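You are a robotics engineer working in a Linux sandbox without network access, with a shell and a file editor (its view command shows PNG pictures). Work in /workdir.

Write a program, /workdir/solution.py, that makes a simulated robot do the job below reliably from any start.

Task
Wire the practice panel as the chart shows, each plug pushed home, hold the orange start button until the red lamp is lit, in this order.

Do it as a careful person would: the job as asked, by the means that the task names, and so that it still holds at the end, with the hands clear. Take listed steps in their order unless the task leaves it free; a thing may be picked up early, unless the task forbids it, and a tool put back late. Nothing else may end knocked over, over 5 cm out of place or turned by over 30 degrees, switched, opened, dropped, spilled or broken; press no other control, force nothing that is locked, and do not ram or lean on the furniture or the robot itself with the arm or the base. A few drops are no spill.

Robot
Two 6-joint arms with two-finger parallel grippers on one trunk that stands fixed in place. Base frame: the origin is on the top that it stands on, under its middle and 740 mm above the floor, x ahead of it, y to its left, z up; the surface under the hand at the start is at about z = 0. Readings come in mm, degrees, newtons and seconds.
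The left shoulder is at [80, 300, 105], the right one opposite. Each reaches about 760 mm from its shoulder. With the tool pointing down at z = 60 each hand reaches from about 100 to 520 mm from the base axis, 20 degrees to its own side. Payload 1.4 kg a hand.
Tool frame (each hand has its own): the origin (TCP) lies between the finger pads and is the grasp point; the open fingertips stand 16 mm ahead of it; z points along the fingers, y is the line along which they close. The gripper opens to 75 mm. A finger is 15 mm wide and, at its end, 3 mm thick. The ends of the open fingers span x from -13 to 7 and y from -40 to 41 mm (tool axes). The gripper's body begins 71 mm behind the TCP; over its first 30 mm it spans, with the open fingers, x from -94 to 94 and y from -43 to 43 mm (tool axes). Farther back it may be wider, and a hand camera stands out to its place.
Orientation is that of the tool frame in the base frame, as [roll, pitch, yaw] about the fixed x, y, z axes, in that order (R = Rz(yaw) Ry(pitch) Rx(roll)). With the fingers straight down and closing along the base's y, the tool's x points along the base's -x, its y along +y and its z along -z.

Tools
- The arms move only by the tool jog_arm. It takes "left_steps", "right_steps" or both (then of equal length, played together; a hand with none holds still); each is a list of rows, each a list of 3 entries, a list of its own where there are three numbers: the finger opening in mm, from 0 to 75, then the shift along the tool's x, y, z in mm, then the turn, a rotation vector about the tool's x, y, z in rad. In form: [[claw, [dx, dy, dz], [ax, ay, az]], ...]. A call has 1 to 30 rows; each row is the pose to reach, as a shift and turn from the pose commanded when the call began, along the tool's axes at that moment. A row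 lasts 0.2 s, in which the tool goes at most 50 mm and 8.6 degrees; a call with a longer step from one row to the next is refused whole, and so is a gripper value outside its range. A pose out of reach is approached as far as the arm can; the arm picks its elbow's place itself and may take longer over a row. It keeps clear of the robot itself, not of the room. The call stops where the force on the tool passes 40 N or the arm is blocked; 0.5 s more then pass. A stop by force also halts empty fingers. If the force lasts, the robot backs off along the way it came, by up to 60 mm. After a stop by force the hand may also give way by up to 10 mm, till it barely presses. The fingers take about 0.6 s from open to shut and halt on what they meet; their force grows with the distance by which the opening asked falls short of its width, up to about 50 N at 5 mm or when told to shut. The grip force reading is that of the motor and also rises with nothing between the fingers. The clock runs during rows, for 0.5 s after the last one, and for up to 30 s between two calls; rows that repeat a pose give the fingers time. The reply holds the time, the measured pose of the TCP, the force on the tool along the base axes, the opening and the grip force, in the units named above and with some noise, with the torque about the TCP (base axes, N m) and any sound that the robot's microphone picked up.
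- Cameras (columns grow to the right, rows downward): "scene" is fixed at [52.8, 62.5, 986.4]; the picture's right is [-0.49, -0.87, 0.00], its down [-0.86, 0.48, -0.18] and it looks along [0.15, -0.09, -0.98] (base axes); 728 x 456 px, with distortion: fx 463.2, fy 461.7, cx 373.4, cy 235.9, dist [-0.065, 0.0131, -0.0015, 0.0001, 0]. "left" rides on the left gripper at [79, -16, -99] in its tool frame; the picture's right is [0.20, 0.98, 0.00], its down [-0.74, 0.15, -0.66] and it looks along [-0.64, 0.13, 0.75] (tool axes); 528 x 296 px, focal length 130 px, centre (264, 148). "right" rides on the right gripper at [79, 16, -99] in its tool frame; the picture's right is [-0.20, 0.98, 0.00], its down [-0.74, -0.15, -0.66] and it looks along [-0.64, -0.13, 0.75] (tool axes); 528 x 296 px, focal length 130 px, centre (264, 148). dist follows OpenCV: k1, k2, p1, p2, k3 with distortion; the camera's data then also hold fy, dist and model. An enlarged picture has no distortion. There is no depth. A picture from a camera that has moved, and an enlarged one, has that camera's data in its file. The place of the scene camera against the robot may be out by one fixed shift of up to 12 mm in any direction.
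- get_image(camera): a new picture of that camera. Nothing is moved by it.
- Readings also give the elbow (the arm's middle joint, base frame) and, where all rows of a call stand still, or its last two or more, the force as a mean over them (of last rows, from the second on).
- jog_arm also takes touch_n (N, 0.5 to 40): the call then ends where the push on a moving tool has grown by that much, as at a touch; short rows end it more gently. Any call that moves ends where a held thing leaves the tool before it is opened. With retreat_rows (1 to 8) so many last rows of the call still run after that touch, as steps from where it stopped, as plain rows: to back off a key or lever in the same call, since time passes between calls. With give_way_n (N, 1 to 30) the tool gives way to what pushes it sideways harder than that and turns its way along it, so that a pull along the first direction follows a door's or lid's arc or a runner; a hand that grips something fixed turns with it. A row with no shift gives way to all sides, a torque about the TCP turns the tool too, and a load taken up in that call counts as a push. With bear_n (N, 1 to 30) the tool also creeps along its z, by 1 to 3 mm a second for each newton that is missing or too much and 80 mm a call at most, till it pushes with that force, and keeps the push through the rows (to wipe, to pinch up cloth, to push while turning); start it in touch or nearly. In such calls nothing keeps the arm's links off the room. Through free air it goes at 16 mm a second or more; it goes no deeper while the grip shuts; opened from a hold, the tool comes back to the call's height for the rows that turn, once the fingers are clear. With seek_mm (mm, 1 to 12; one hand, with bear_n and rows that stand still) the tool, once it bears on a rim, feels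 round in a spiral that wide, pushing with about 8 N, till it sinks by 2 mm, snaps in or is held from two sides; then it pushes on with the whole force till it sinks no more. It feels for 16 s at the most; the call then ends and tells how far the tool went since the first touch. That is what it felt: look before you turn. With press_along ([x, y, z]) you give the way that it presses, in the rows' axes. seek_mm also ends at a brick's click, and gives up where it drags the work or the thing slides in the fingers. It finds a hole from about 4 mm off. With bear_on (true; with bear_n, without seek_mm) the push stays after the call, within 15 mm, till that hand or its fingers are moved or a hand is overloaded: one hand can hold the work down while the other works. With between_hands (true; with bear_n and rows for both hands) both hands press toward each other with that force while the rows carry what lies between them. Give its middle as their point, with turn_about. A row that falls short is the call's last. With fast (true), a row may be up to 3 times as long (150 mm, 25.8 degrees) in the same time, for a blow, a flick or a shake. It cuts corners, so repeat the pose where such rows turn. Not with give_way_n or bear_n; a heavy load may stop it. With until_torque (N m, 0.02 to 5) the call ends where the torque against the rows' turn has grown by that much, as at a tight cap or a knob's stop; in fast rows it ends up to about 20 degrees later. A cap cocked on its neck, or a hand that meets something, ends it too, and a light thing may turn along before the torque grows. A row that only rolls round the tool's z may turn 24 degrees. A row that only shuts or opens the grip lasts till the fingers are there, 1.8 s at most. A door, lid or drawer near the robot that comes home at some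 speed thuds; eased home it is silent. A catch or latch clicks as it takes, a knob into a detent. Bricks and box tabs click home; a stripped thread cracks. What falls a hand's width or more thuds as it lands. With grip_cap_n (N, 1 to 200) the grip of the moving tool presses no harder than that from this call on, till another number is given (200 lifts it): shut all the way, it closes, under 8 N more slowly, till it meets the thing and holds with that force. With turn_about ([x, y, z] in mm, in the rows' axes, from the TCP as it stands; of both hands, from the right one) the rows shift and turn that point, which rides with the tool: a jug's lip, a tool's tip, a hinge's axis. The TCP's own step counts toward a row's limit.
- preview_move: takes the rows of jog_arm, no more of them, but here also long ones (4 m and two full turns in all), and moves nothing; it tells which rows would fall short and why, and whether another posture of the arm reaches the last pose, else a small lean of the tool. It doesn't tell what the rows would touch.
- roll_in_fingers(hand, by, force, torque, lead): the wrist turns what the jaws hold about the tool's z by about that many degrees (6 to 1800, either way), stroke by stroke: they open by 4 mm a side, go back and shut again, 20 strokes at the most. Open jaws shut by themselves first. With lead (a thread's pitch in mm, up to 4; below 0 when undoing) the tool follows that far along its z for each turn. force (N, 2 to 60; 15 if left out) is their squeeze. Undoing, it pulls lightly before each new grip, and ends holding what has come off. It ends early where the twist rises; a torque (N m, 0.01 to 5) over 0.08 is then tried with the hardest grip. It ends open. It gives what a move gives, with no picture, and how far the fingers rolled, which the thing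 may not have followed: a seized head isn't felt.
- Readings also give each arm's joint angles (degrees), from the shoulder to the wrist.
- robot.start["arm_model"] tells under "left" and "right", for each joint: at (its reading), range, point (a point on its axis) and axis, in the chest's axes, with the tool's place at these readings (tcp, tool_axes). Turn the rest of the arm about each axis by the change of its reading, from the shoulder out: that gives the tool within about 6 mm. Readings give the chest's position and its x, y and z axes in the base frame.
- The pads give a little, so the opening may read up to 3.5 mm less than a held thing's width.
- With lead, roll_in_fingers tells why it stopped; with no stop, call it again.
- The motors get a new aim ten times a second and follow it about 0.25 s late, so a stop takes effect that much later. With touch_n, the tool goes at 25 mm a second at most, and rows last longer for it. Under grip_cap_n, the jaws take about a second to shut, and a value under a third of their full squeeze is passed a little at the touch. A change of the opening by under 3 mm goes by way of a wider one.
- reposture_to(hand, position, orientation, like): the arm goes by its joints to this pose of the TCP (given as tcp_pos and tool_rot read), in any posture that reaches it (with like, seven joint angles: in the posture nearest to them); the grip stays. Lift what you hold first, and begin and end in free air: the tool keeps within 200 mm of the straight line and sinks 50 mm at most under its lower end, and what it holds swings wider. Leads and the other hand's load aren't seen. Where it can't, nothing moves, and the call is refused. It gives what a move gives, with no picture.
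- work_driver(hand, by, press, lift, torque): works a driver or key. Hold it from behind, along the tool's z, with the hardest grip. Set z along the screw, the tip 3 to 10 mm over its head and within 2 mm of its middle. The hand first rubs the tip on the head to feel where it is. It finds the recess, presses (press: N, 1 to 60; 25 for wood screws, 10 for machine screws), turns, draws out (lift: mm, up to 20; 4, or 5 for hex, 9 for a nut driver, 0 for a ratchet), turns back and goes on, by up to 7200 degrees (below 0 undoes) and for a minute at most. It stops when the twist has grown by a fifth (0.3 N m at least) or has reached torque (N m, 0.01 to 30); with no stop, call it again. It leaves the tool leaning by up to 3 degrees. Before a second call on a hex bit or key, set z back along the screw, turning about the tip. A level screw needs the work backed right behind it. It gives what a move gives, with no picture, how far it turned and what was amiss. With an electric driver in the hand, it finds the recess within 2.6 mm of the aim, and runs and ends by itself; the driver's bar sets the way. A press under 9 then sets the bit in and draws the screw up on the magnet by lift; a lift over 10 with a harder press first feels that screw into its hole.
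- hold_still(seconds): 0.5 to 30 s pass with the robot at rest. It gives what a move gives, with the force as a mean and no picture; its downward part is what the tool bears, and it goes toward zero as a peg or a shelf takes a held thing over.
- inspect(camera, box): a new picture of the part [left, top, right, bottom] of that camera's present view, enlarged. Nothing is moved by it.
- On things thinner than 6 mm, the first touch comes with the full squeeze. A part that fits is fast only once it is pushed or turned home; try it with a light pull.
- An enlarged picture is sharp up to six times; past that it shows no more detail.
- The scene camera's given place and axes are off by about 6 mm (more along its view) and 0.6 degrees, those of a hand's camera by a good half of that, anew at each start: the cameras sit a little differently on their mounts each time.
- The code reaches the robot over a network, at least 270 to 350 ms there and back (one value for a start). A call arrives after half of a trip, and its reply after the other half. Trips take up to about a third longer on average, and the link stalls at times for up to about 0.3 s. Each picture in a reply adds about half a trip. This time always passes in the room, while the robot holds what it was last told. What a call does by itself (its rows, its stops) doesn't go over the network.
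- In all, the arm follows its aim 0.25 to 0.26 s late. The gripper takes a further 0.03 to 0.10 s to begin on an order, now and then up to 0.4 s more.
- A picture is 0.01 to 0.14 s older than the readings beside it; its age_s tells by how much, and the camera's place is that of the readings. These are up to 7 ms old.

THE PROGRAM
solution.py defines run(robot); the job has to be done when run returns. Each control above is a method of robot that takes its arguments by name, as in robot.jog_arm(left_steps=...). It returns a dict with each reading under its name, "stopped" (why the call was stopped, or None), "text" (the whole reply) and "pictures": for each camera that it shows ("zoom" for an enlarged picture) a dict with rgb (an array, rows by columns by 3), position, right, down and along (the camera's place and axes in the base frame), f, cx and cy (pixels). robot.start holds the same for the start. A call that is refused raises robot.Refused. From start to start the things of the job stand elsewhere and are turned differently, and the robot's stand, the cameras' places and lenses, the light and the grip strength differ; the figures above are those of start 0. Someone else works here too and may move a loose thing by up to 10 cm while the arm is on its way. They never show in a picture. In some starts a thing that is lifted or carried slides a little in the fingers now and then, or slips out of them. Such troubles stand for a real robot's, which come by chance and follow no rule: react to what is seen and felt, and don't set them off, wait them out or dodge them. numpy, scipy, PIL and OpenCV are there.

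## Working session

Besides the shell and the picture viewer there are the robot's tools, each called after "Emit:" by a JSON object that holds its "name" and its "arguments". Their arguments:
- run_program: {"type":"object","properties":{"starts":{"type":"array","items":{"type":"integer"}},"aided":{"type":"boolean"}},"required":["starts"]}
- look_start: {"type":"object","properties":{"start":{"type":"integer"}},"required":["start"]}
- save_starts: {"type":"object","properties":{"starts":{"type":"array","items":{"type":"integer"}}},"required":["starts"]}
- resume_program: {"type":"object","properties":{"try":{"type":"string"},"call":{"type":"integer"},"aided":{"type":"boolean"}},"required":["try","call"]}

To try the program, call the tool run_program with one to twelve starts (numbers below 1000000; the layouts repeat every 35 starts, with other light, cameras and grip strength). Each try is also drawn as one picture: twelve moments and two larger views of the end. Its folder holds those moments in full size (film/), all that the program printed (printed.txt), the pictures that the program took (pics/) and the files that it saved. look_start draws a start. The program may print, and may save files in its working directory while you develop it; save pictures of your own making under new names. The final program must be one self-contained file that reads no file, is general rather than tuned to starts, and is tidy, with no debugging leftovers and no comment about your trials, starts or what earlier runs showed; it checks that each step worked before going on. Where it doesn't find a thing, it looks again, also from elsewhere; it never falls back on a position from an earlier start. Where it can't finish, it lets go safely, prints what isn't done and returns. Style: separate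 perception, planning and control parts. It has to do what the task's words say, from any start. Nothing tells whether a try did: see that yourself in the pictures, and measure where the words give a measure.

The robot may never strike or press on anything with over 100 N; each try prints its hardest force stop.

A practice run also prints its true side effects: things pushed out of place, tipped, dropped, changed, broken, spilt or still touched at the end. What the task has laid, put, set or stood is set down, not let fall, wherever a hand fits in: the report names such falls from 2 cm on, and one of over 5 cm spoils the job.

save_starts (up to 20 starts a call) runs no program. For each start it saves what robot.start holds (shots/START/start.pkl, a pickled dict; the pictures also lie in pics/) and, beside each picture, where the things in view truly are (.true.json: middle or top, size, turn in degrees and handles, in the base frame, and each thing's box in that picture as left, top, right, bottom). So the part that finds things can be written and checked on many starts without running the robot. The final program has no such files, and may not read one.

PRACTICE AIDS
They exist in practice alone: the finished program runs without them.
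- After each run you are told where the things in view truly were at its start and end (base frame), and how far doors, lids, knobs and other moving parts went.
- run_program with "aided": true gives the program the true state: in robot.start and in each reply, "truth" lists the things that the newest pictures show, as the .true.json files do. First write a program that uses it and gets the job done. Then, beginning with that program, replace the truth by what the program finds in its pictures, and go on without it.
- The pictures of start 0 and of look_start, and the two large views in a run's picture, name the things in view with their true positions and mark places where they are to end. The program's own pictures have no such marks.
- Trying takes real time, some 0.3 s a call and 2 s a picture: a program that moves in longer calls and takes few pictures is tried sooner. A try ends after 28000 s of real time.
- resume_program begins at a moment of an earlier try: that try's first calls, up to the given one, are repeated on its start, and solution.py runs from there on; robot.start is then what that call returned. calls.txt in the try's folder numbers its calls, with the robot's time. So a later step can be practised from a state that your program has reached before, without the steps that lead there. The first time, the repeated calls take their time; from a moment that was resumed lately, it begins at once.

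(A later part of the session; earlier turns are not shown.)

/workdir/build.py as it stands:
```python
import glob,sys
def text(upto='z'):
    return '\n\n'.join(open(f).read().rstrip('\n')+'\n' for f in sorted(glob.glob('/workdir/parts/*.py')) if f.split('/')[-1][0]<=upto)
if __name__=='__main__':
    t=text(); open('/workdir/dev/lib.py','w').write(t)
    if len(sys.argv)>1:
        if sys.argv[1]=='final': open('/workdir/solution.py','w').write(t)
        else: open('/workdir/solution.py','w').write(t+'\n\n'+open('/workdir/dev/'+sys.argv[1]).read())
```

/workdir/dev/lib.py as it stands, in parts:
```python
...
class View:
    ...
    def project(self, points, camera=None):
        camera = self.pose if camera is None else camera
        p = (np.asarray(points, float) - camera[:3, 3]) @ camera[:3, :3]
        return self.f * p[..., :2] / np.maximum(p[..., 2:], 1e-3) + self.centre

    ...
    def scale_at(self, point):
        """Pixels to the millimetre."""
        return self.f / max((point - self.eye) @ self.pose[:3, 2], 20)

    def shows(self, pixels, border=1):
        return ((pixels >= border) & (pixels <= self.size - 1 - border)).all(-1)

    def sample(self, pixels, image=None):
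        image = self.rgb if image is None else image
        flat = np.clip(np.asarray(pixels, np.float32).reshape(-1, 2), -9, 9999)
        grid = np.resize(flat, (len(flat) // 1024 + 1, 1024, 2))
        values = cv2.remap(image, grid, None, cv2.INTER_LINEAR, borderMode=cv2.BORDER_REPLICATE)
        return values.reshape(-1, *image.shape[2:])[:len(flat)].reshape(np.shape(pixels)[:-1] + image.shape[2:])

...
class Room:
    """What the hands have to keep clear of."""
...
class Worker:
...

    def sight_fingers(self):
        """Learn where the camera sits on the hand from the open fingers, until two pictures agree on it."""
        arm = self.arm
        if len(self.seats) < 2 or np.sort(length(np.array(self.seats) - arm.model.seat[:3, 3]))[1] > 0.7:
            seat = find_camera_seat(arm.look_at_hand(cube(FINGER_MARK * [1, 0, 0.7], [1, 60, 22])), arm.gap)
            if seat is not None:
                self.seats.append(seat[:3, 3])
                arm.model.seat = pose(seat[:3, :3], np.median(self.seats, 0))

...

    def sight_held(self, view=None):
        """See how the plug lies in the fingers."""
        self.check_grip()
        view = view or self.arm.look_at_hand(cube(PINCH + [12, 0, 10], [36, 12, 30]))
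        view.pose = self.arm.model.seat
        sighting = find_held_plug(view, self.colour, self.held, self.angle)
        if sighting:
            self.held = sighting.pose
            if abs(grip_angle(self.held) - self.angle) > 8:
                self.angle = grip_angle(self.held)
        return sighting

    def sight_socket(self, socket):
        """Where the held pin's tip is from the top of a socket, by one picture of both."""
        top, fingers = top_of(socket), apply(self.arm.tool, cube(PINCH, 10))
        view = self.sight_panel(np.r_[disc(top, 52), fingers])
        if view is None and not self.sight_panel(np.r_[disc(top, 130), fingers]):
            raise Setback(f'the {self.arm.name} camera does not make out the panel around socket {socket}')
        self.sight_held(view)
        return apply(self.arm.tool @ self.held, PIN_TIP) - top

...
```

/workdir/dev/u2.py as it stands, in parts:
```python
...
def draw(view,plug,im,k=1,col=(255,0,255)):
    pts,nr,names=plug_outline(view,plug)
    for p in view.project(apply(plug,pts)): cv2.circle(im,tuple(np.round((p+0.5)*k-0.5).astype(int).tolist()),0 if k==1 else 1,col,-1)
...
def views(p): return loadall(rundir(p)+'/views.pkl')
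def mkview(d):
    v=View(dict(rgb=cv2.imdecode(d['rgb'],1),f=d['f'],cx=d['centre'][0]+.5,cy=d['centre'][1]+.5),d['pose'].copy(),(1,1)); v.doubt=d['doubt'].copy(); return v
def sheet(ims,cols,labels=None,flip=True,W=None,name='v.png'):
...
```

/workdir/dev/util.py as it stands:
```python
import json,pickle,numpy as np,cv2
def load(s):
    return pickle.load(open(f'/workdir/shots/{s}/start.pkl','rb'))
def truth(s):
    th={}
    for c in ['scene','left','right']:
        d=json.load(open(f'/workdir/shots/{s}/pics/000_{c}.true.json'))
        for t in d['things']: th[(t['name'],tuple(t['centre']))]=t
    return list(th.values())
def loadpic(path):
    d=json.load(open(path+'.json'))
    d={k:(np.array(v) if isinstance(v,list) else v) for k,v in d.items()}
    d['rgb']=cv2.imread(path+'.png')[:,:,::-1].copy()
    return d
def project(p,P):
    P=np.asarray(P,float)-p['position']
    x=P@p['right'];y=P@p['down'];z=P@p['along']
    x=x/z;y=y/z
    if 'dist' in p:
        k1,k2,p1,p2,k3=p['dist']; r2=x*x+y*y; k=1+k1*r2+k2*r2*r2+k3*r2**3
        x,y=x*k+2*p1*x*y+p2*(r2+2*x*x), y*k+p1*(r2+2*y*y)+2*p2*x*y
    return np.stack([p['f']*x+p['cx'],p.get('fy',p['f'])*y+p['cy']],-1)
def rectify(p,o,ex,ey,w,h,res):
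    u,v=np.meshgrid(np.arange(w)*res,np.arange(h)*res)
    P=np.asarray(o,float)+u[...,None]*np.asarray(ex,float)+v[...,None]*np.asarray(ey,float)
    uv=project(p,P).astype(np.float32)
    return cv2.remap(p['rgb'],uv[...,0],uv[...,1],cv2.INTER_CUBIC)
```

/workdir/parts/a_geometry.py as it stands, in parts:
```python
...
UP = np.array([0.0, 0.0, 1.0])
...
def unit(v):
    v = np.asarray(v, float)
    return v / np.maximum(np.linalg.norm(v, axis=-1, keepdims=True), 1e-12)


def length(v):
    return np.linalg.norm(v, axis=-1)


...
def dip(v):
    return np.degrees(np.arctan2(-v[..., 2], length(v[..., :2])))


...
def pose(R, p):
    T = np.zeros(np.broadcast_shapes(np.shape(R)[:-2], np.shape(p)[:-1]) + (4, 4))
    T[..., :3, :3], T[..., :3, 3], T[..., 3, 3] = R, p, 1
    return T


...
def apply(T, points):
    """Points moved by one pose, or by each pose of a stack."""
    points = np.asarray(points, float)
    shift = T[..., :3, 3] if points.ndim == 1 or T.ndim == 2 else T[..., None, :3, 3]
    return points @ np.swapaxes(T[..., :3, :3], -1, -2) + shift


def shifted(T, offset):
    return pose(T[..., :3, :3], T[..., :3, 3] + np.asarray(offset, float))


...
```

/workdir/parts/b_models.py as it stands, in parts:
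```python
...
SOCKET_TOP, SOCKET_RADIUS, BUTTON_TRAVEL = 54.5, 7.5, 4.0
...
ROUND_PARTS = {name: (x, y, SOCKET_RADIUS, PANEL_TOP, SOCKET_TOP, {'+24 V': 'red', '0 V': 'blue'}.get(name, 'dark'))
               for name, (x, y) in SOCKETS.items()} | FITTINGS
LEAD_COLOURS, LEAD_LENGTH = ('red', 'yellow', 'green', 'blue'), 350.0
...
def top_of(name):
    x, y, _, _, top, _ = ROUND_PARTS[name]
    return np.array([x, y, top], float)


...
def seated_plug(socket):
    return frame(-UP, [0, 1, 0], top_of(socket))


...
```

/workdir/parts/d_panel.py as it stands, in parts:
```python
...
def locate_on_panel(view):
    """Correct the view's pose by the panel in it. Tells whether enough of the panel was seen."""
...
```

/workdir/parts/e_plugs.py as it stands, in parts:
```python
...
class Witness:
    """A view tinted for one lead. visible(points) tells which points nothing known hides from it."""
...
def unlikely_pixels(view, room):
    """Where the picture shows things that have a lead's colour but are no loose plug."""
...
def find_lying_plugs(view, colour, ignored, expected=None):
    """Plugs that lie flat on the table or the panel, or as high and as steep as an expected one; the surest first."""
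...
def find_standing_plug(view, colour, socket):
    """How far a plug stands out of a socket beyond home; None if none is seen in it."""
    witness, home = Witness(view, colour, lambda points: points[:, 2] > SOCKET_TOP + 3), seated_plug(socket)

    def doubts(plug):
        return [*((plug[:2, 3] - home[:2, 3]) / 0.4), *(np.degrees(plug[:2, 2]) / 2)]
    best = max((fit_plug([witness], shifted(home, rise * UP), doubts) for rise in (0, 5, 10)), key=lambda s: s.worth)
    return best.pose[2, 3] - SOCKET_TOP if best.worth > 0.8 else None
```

```bash
cd /workdir/dev && cat > t17.py <<'E'
from u2 import *
rows=[];ims=[]
for run in sys.argv[1:]:
  last=-99
  for d in views(run):
    if d['kind'] in('scene','sight_fingers','sight_held') or not d['seated'] or d['n']<last+6 or d['n']>620: continue
    last=d['n']; v=mkview(d)
    if not locate_on_panel(v): continue
    for s,c in d['seated'].items():
        T=[p for p in d['true'][c] if length(p[:2,3]-top_of(s)[:2])<4 and abs(p[2,2])>.99]
        if not T or not v.shows(v.project(top_of(s)+np.array([[0,0,0],[0,0,52.]])),4).all(): continue
        r=find_standing_plug(v,c,s); e=v.eye-top_of(s)
        rows.append((np.nan if r is None else r,T[0][2,3]-SOCKET_TOP,dip(-e),v.scale_at(top_of(s)),LEAD_COLOURS.index(c)))
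        if r is not None and len(rows)%5==0 and len(ims)<18:
            k=14/v.scale_at(top_of(s)); im=cv2.resize(v.rgb,None,fx=k/2,fy=k/2,interpolation=cv2.INTER_CUBIC); draw(v,shifted(seated_plug(s),0.5*UP),im,k/2)
            p=(v.project(top_of(s)+22*UP)*k/2).astype(int); im=cv2.copyMakeBorder(im,200,200,200,200,0); ims.append(im[p[1]:p[1]+400,p[0]+120:p[0]+280][::-1,::-1])
R=np.array(rows); print(len(R),'none',np.isnan(R[:,0]).sum()); R=R[~np.isnan(R[:,0])]
for c in range(4): x=R[R[:,4]==c]; print(c,np.sort(x[:,0]-x[:,1]))
print(np.c_[R[:,2],R[:,0]-R[:,1]][np.argsort(R[:,2])][::6].T)
cv2.imwrite('v.png',np.vstack([np.hstack(ims[i:i+9]) for i in range(0,len(ims)-8,9)])[:,:,::-1])
E
time python t17.py 023_start34 023_start11 023_start15
```

```text
99 none 5
0 [-3.1 -1.6 -0.9 -0.8 -0.8 -0.8 -0.7 -0.7 -0.6 -0.6 -0.6 -0.6 -0.6 -0.5 -0.5 -0.5 -0.5 -0.4 -0.3 -0.3 -0.3 -0.3 -0.3 -0.2 -0.2 -0.2 -0.1 -0.1 -0.1 -0.   0.   0.2  0.3  0.5  0.5  0.7  1.   1.7]
1 [-1.6 -1.1 -1.1 -1.  -0.9 -0.9 -0.9 -0.8 -0.7 -0.7 -0.5 -0.5 -0.5 -0.3 -0.3 -0.3 -0.3 -0.  -0.   0.   0.1  0.1  0.5  0.6  0.6  1.   1.5  2. ]
2 [-3.  -2.6 -2.5 -2.3 -2.3 -2.2 -2.  -1.9 -1.9 -1.8 -1.7 -1.6 -1.5 -1.5 -1.5 -1.5 -1.5 -1.4 -1.3 -1.3 -1.2 -1.1 -1.  -0.8 -0.1]
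3 [-2.  -1.  -0.2]
[[13.4 21.3 25.4 27.2 28.9 30.1 32.8 33.9 36.6 37.8 39.5 42.  43.6 48.5 53.6 61.9]
 [ 0.5 -0.4 -0.6  0.6  0.  -1.  -1.6 -1.5 -0.3 -0.7 -0.9  0.7 -0.9 -0.  -0.7 -1.6]]
real	0m30.355s
user	0m30.075s
sys	0m0.876s
```

View /workdir/dev/v.png

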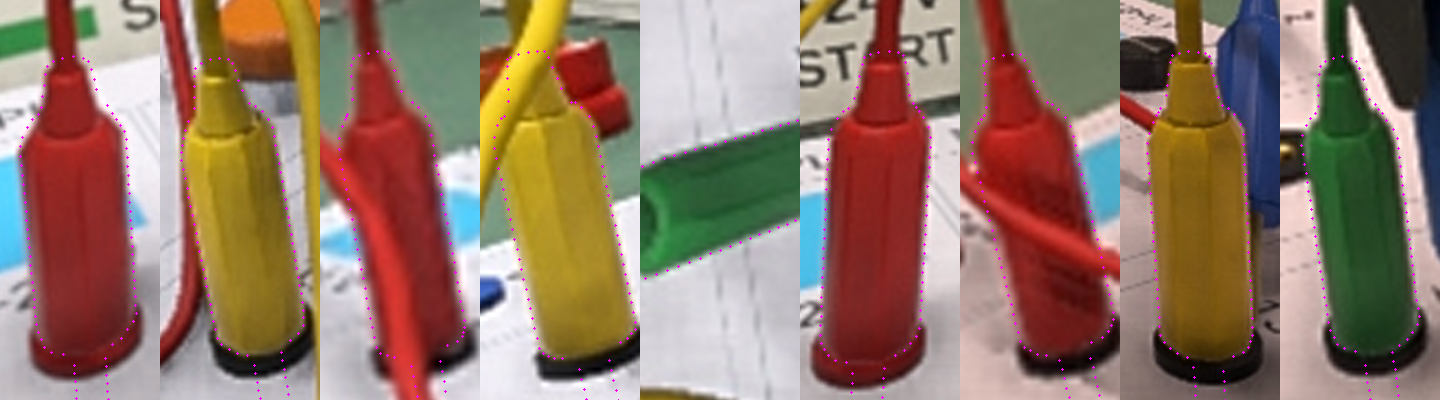

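```bash
cd /workdir && python - <<'E'
s=open('parts/e_plugs.py').read()
s=s.replace('''    witness, home = Witness(view, colour, lambda points: points[:, 2] > SOCKET_TOP + 3), seated_plug(socket)
''','''    lowest = SOCKET_TOP + (5 if ROUND_PARTS[socket][5] == colour else -3)
    witness, home = Witness(view, colour, lambda points: points[:, 2] > lowest), seated_plug(socket)
''')
open('parts/e_plugs.py','w').write(s)
E
python build.py; cd dev; python t17.py 023_start34 023_start11 023_start15 | head -5; cat > t18.py <<'E'
from u2 import *
for run in sys.argv[1:]:
  ok=bad=miss=0; t0=time.time(); n=0; seen=set()
  for d in views(run):
    if d['kind'] not in('scene','sight_lying') or d['n']>520: continue
    v=mkview(d); room=Room(np.zeros(3),d['chart'],d['seated']); ig=unlikely_pixels(v,room); n+=1
    for c in LEAD_COLOURS:
        T=[t for t in d['true'][c] if abs(t[2,2])<.9]; F=find_lying_plugs(v,c,ig); hit=set()
        for g in F:
            i=int(np.argmin([length(t[:3,3]-g.pose[:3,3]) for t in T])) if T else None
            if i is not None and min(length(T[i][:3,3]-g.pose[:3,3]),length(apply(T[i],[0,0,-16.])-g.pose[:3,3]))<10: ok+=1; hit.add(i)
            else: bad+=1; print('  false',d['n'],d['kind'],c,g.middle,'%.2f'%g.worth)
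        for i,t in enumerate(T):
            if i not in hit and v.shows(v.project(apply(t,[[0,0,-42.],[0,0,18]])),3).all() and (d['kind']=='scene' or c==d['colour']):
                miss+=1; key=(c,*np.round(t[:3,3]/15))
                if key not in seen: seen.add(key); print('  miss',d['n'],d['kind'],c,t[:3,3])
  print(run,ok,bad,miss,'%.2fs per view'%((time.time()-t0)/n))
E
python t18.py 023_start34 023_start11 023_start15 023_start8
```

```text
99 none 3
0 [-3.1 -1.8 -1.7 -1.7 -1.5 -1.4 -1.4 -1.2 -1.1 -1.1 -1.  -0.8 -0.8 -0.8 -0.7 -0.7 -0.7 -0.7 -0.6 -0.6 -0.6 -0.6 -0.6 -0.6 -0.5 -0.5 -0.5 -0.3 -0.3 -0.2 -0.2 -0.2 -0.2 -0.  -0.   0.1  0.2  0.2]
1 [-2.9 -2.5 -1.8 -1.6 -1.6 -1.4 -1.2 -1.1 -1.1 -1.1 -1.  -0.9 -0.9 -0.8 -0.8 -0.7 -0.7 -0.6 -0.6 -0.6 -0.6 -0.3 -0.2 -0.2  0.3  0.3  1.   1.2]
2 [-2.2 -2.  -1.9 -1.9 -1.8 -1.8 -1.7 -1.6 -1.5 -0.9 -0.9 -0.8 -0.7 -0.7 -0.5 -0.5 -0.5 -0.4 -0.4 -0.3 -0.3 -0.2 -0.2 -0.1  0.1  0.1  0.2]
3 [-1.9 -1.  -0.2]
  false 30 sight_lying yellow [-129.8  173.1    8.3] 1.39
  false 242 scene yellow [ 84.1 176.2   6.1] 1.34
  false 469 scene blue [  96.5 -194.9    5.9] 1.46
023_start34 100 3 0 0.66s per view
  miss 346 scene blue [  46.1 -168.9   14.1]
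  miss 404 scene blue [  94.8 -180.8    6. ]
  miss 423 scene blue [  2.7 -27.4  58.8]
023_start11 74 0 9 0.48s per view
  false 403 sight_lying red [ -0.3 105.1  57.2] 1.40
  false 456 scene green [  53.  -181.8    6.1] 1.63
  miss 456 scene green [  44.  -180.1    6. ]
  false 458 sight_lying green [  53.  -181.2    6.6] 1.58
023_start15 143 3 2 0.70s per view
  miss 207 sight_lying red [ 67.4 202.1   8. ]
  miss 409 scene yellow [ 21.6 211.9   6. ]
023_start8 72 0 3 0.75s per view
```

```bash
cd /workdir/dev && python - <<'E'
from u2 import *
ims=[];lab=[]
for run,ns in(('023_start11',(447,457,461,488,490,494)),('023_start34',(459,461,465))):
    for d in views(run):
        if d['n'] in ns: ims.append(mkview(d).rgb); lab.append('%s %d'%(run[9:],d['n']))
sheet(ims,3,lab)
E
```

```text
(no output)
```

View /workdir/dev/v.png

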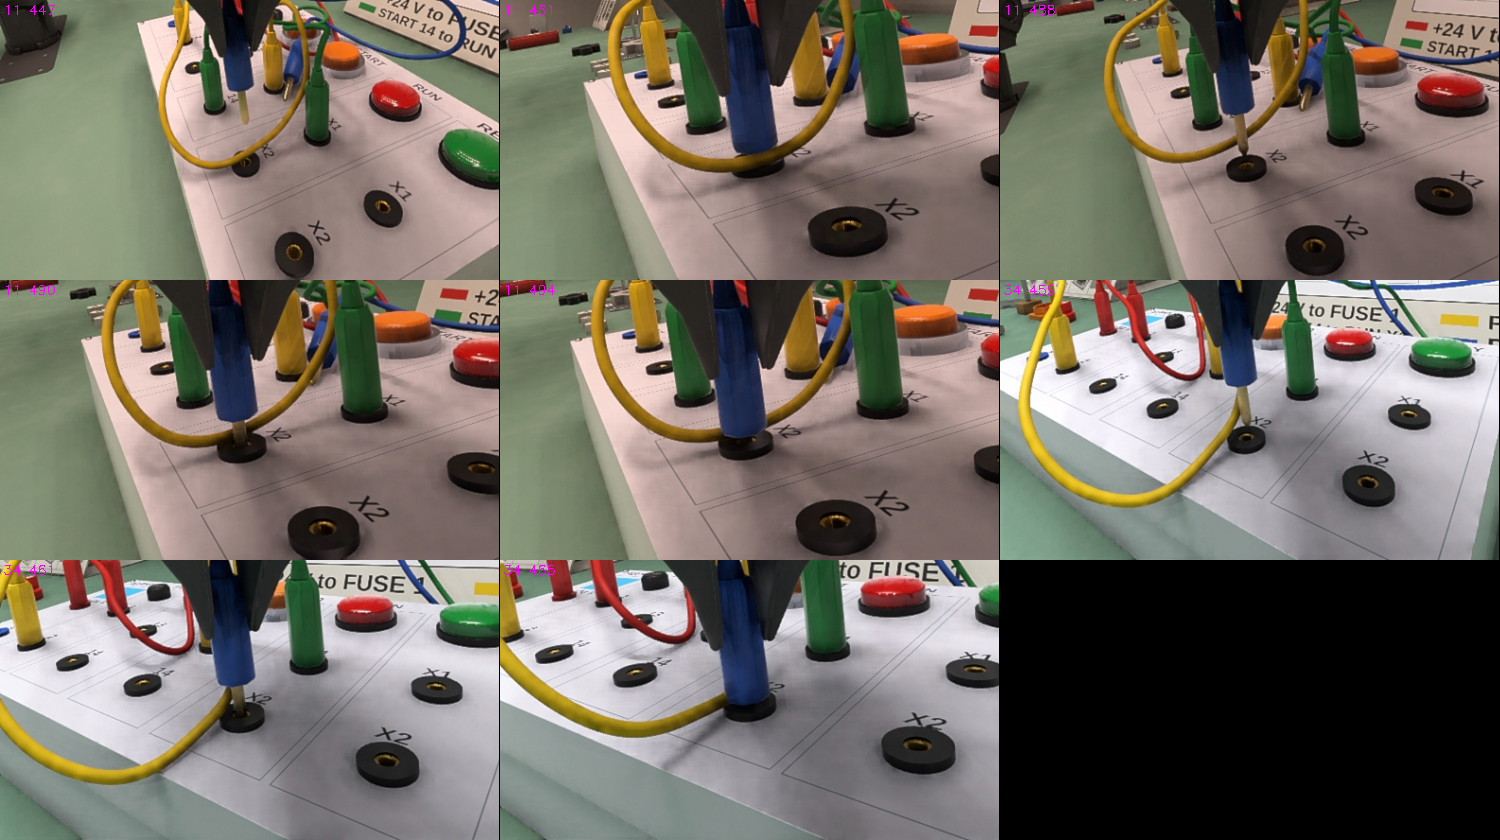

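```bash
cd /workdir
cd dev && cat > loops.py <<'E'
from u2 import *
ims=[]
for run in sys.argv[1:]:
    V=views(run); prev={}; lastsock=None
    for i,d in enumerate(V):
        if d['kind']=='sight_socket': lastsock=d
        if d['kind']=='scene' and d['seated']!=prev and lastsock is not None and i+1<len(V) and V[i+1]['kind']=='scene':
            new=[s for s in d['seated'] if s not in prev]; prev=d['seated']
            if not new or list(prev.values()).count(prev[new[0]])<2: continue
            xs,ys=np.meshgrid(np.arange(150,-150,-1.2),np.arange(220,-220,-1.2),indexing='ij'); P=np.stack([xs,ys,0*xs+62],-1)
            a,b=mkview(d),mkview(V[i+1]); im=np.where(a.shows(a.project(P))[...,None],a.sample(a.project(P)),b.sample(b.project(P))).copy()
            px=lambda p:(int((220-p[1])/1.2),int((150-p[0])/1.2)); t=top_of(new[0]); h=unit((t-lastsock['pose'][:3,3])*[1,1,0])
            cv2.arrowedLine(im,px(t),px(t+70*h),(255,0,255),1); cv2.putText(im,run[4:]+' '+new[0],(3,14),0,0.5,(255,255,0),1); ims.append(im)
while len(ims)%4: ims.append(ims[0]*0)
cv2.imwrite('v.png',np.vstack([np.hstack(ims[i:i+4]) for i in range(0,len(ims),4)])[:,:,::-1])
E
python loops.py 023_start34 023_start11 023_start15 023_start8
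```

```text
(no output)
```

View /workdir/dev/v.png

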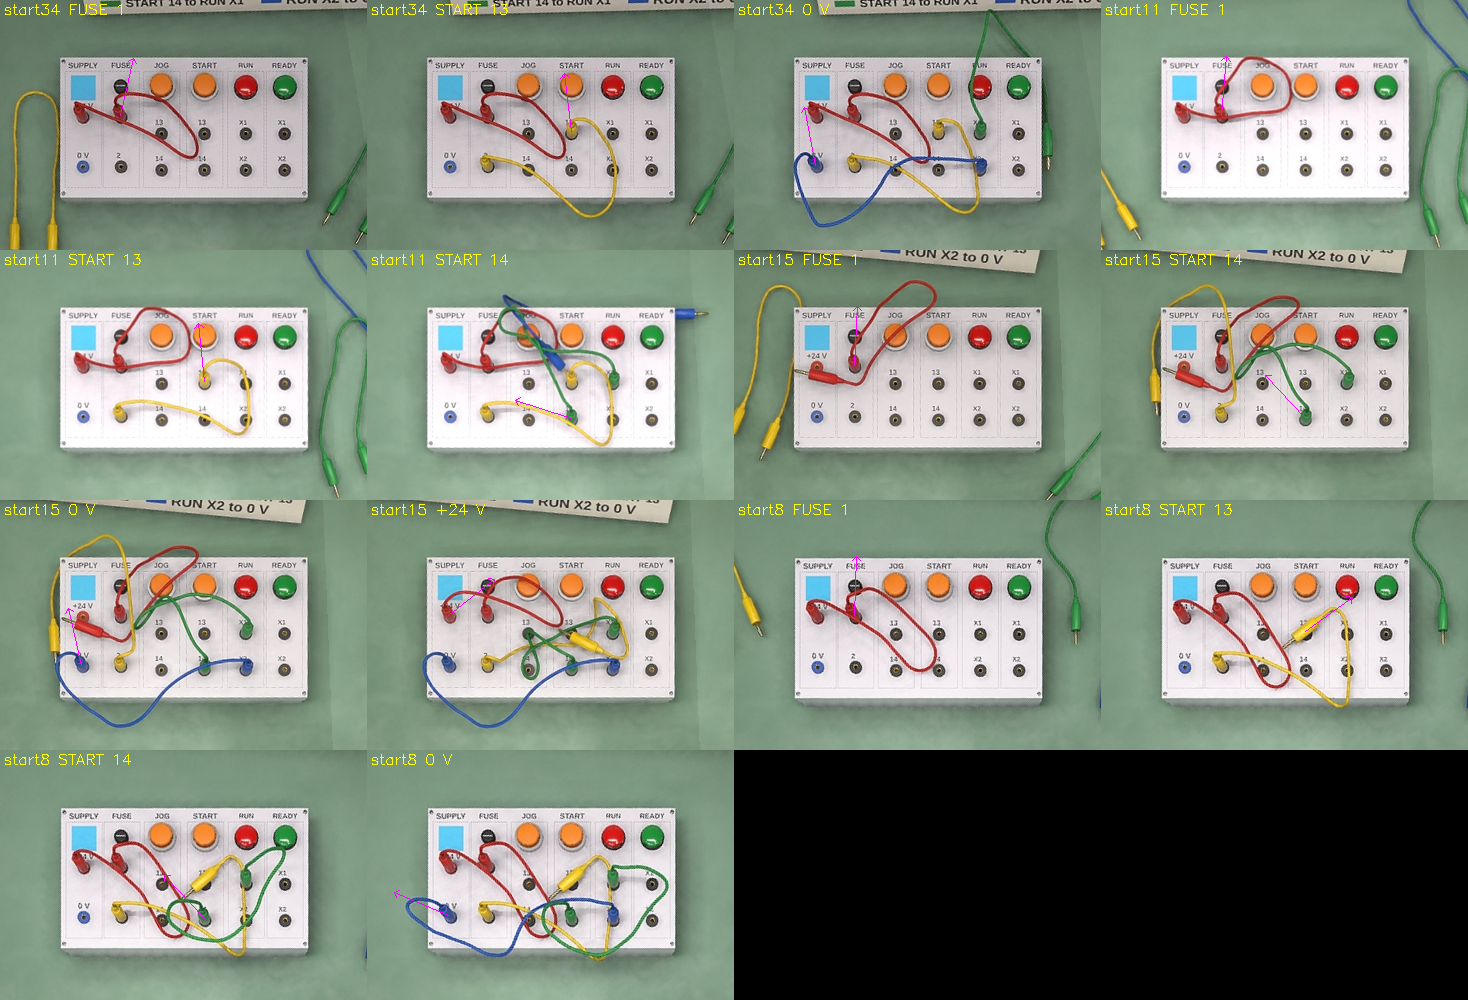

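```bash
cd /workdir && wc -l parts/* dev/hooks.py dev/mock.py build.py && cat build.py
```

```text
   149 parts/a_geometry.py
   189 parts/b_models.py
   171 parts/c_pictures.py
   174 parts/d_panel.py
   277 parts/e_plugs.py
   236 parts/f_planning.py
   152 parts/g_control.py
   321 parts/h_skills.py
   282 parts/i_job.py
   101 dev/hooks.py
    60 dev/mock.py
     8 build.py
  2120 total
import glob,sys
def text(upto='z'):
    return '\n\n'.join(open(f).read().rstrip('\n')+'\n' for f in sorted(glob.glob('/workdir/parts/*.py')) if f.split('/')[-1][0]<=upto)
if __name__=='__main__':
    t=text(); open('/workdir/dev/lib.py','w').write(t)
    if len(sys.argv)>1:
        if sys.argv[1]=='final': open('/workdir/solution.py','w').write(t)
        else: open('/workdir/solution.py','w').write(t+'\n\n'+open('/workdir/dev/'+sys.argv[1]).read())
```

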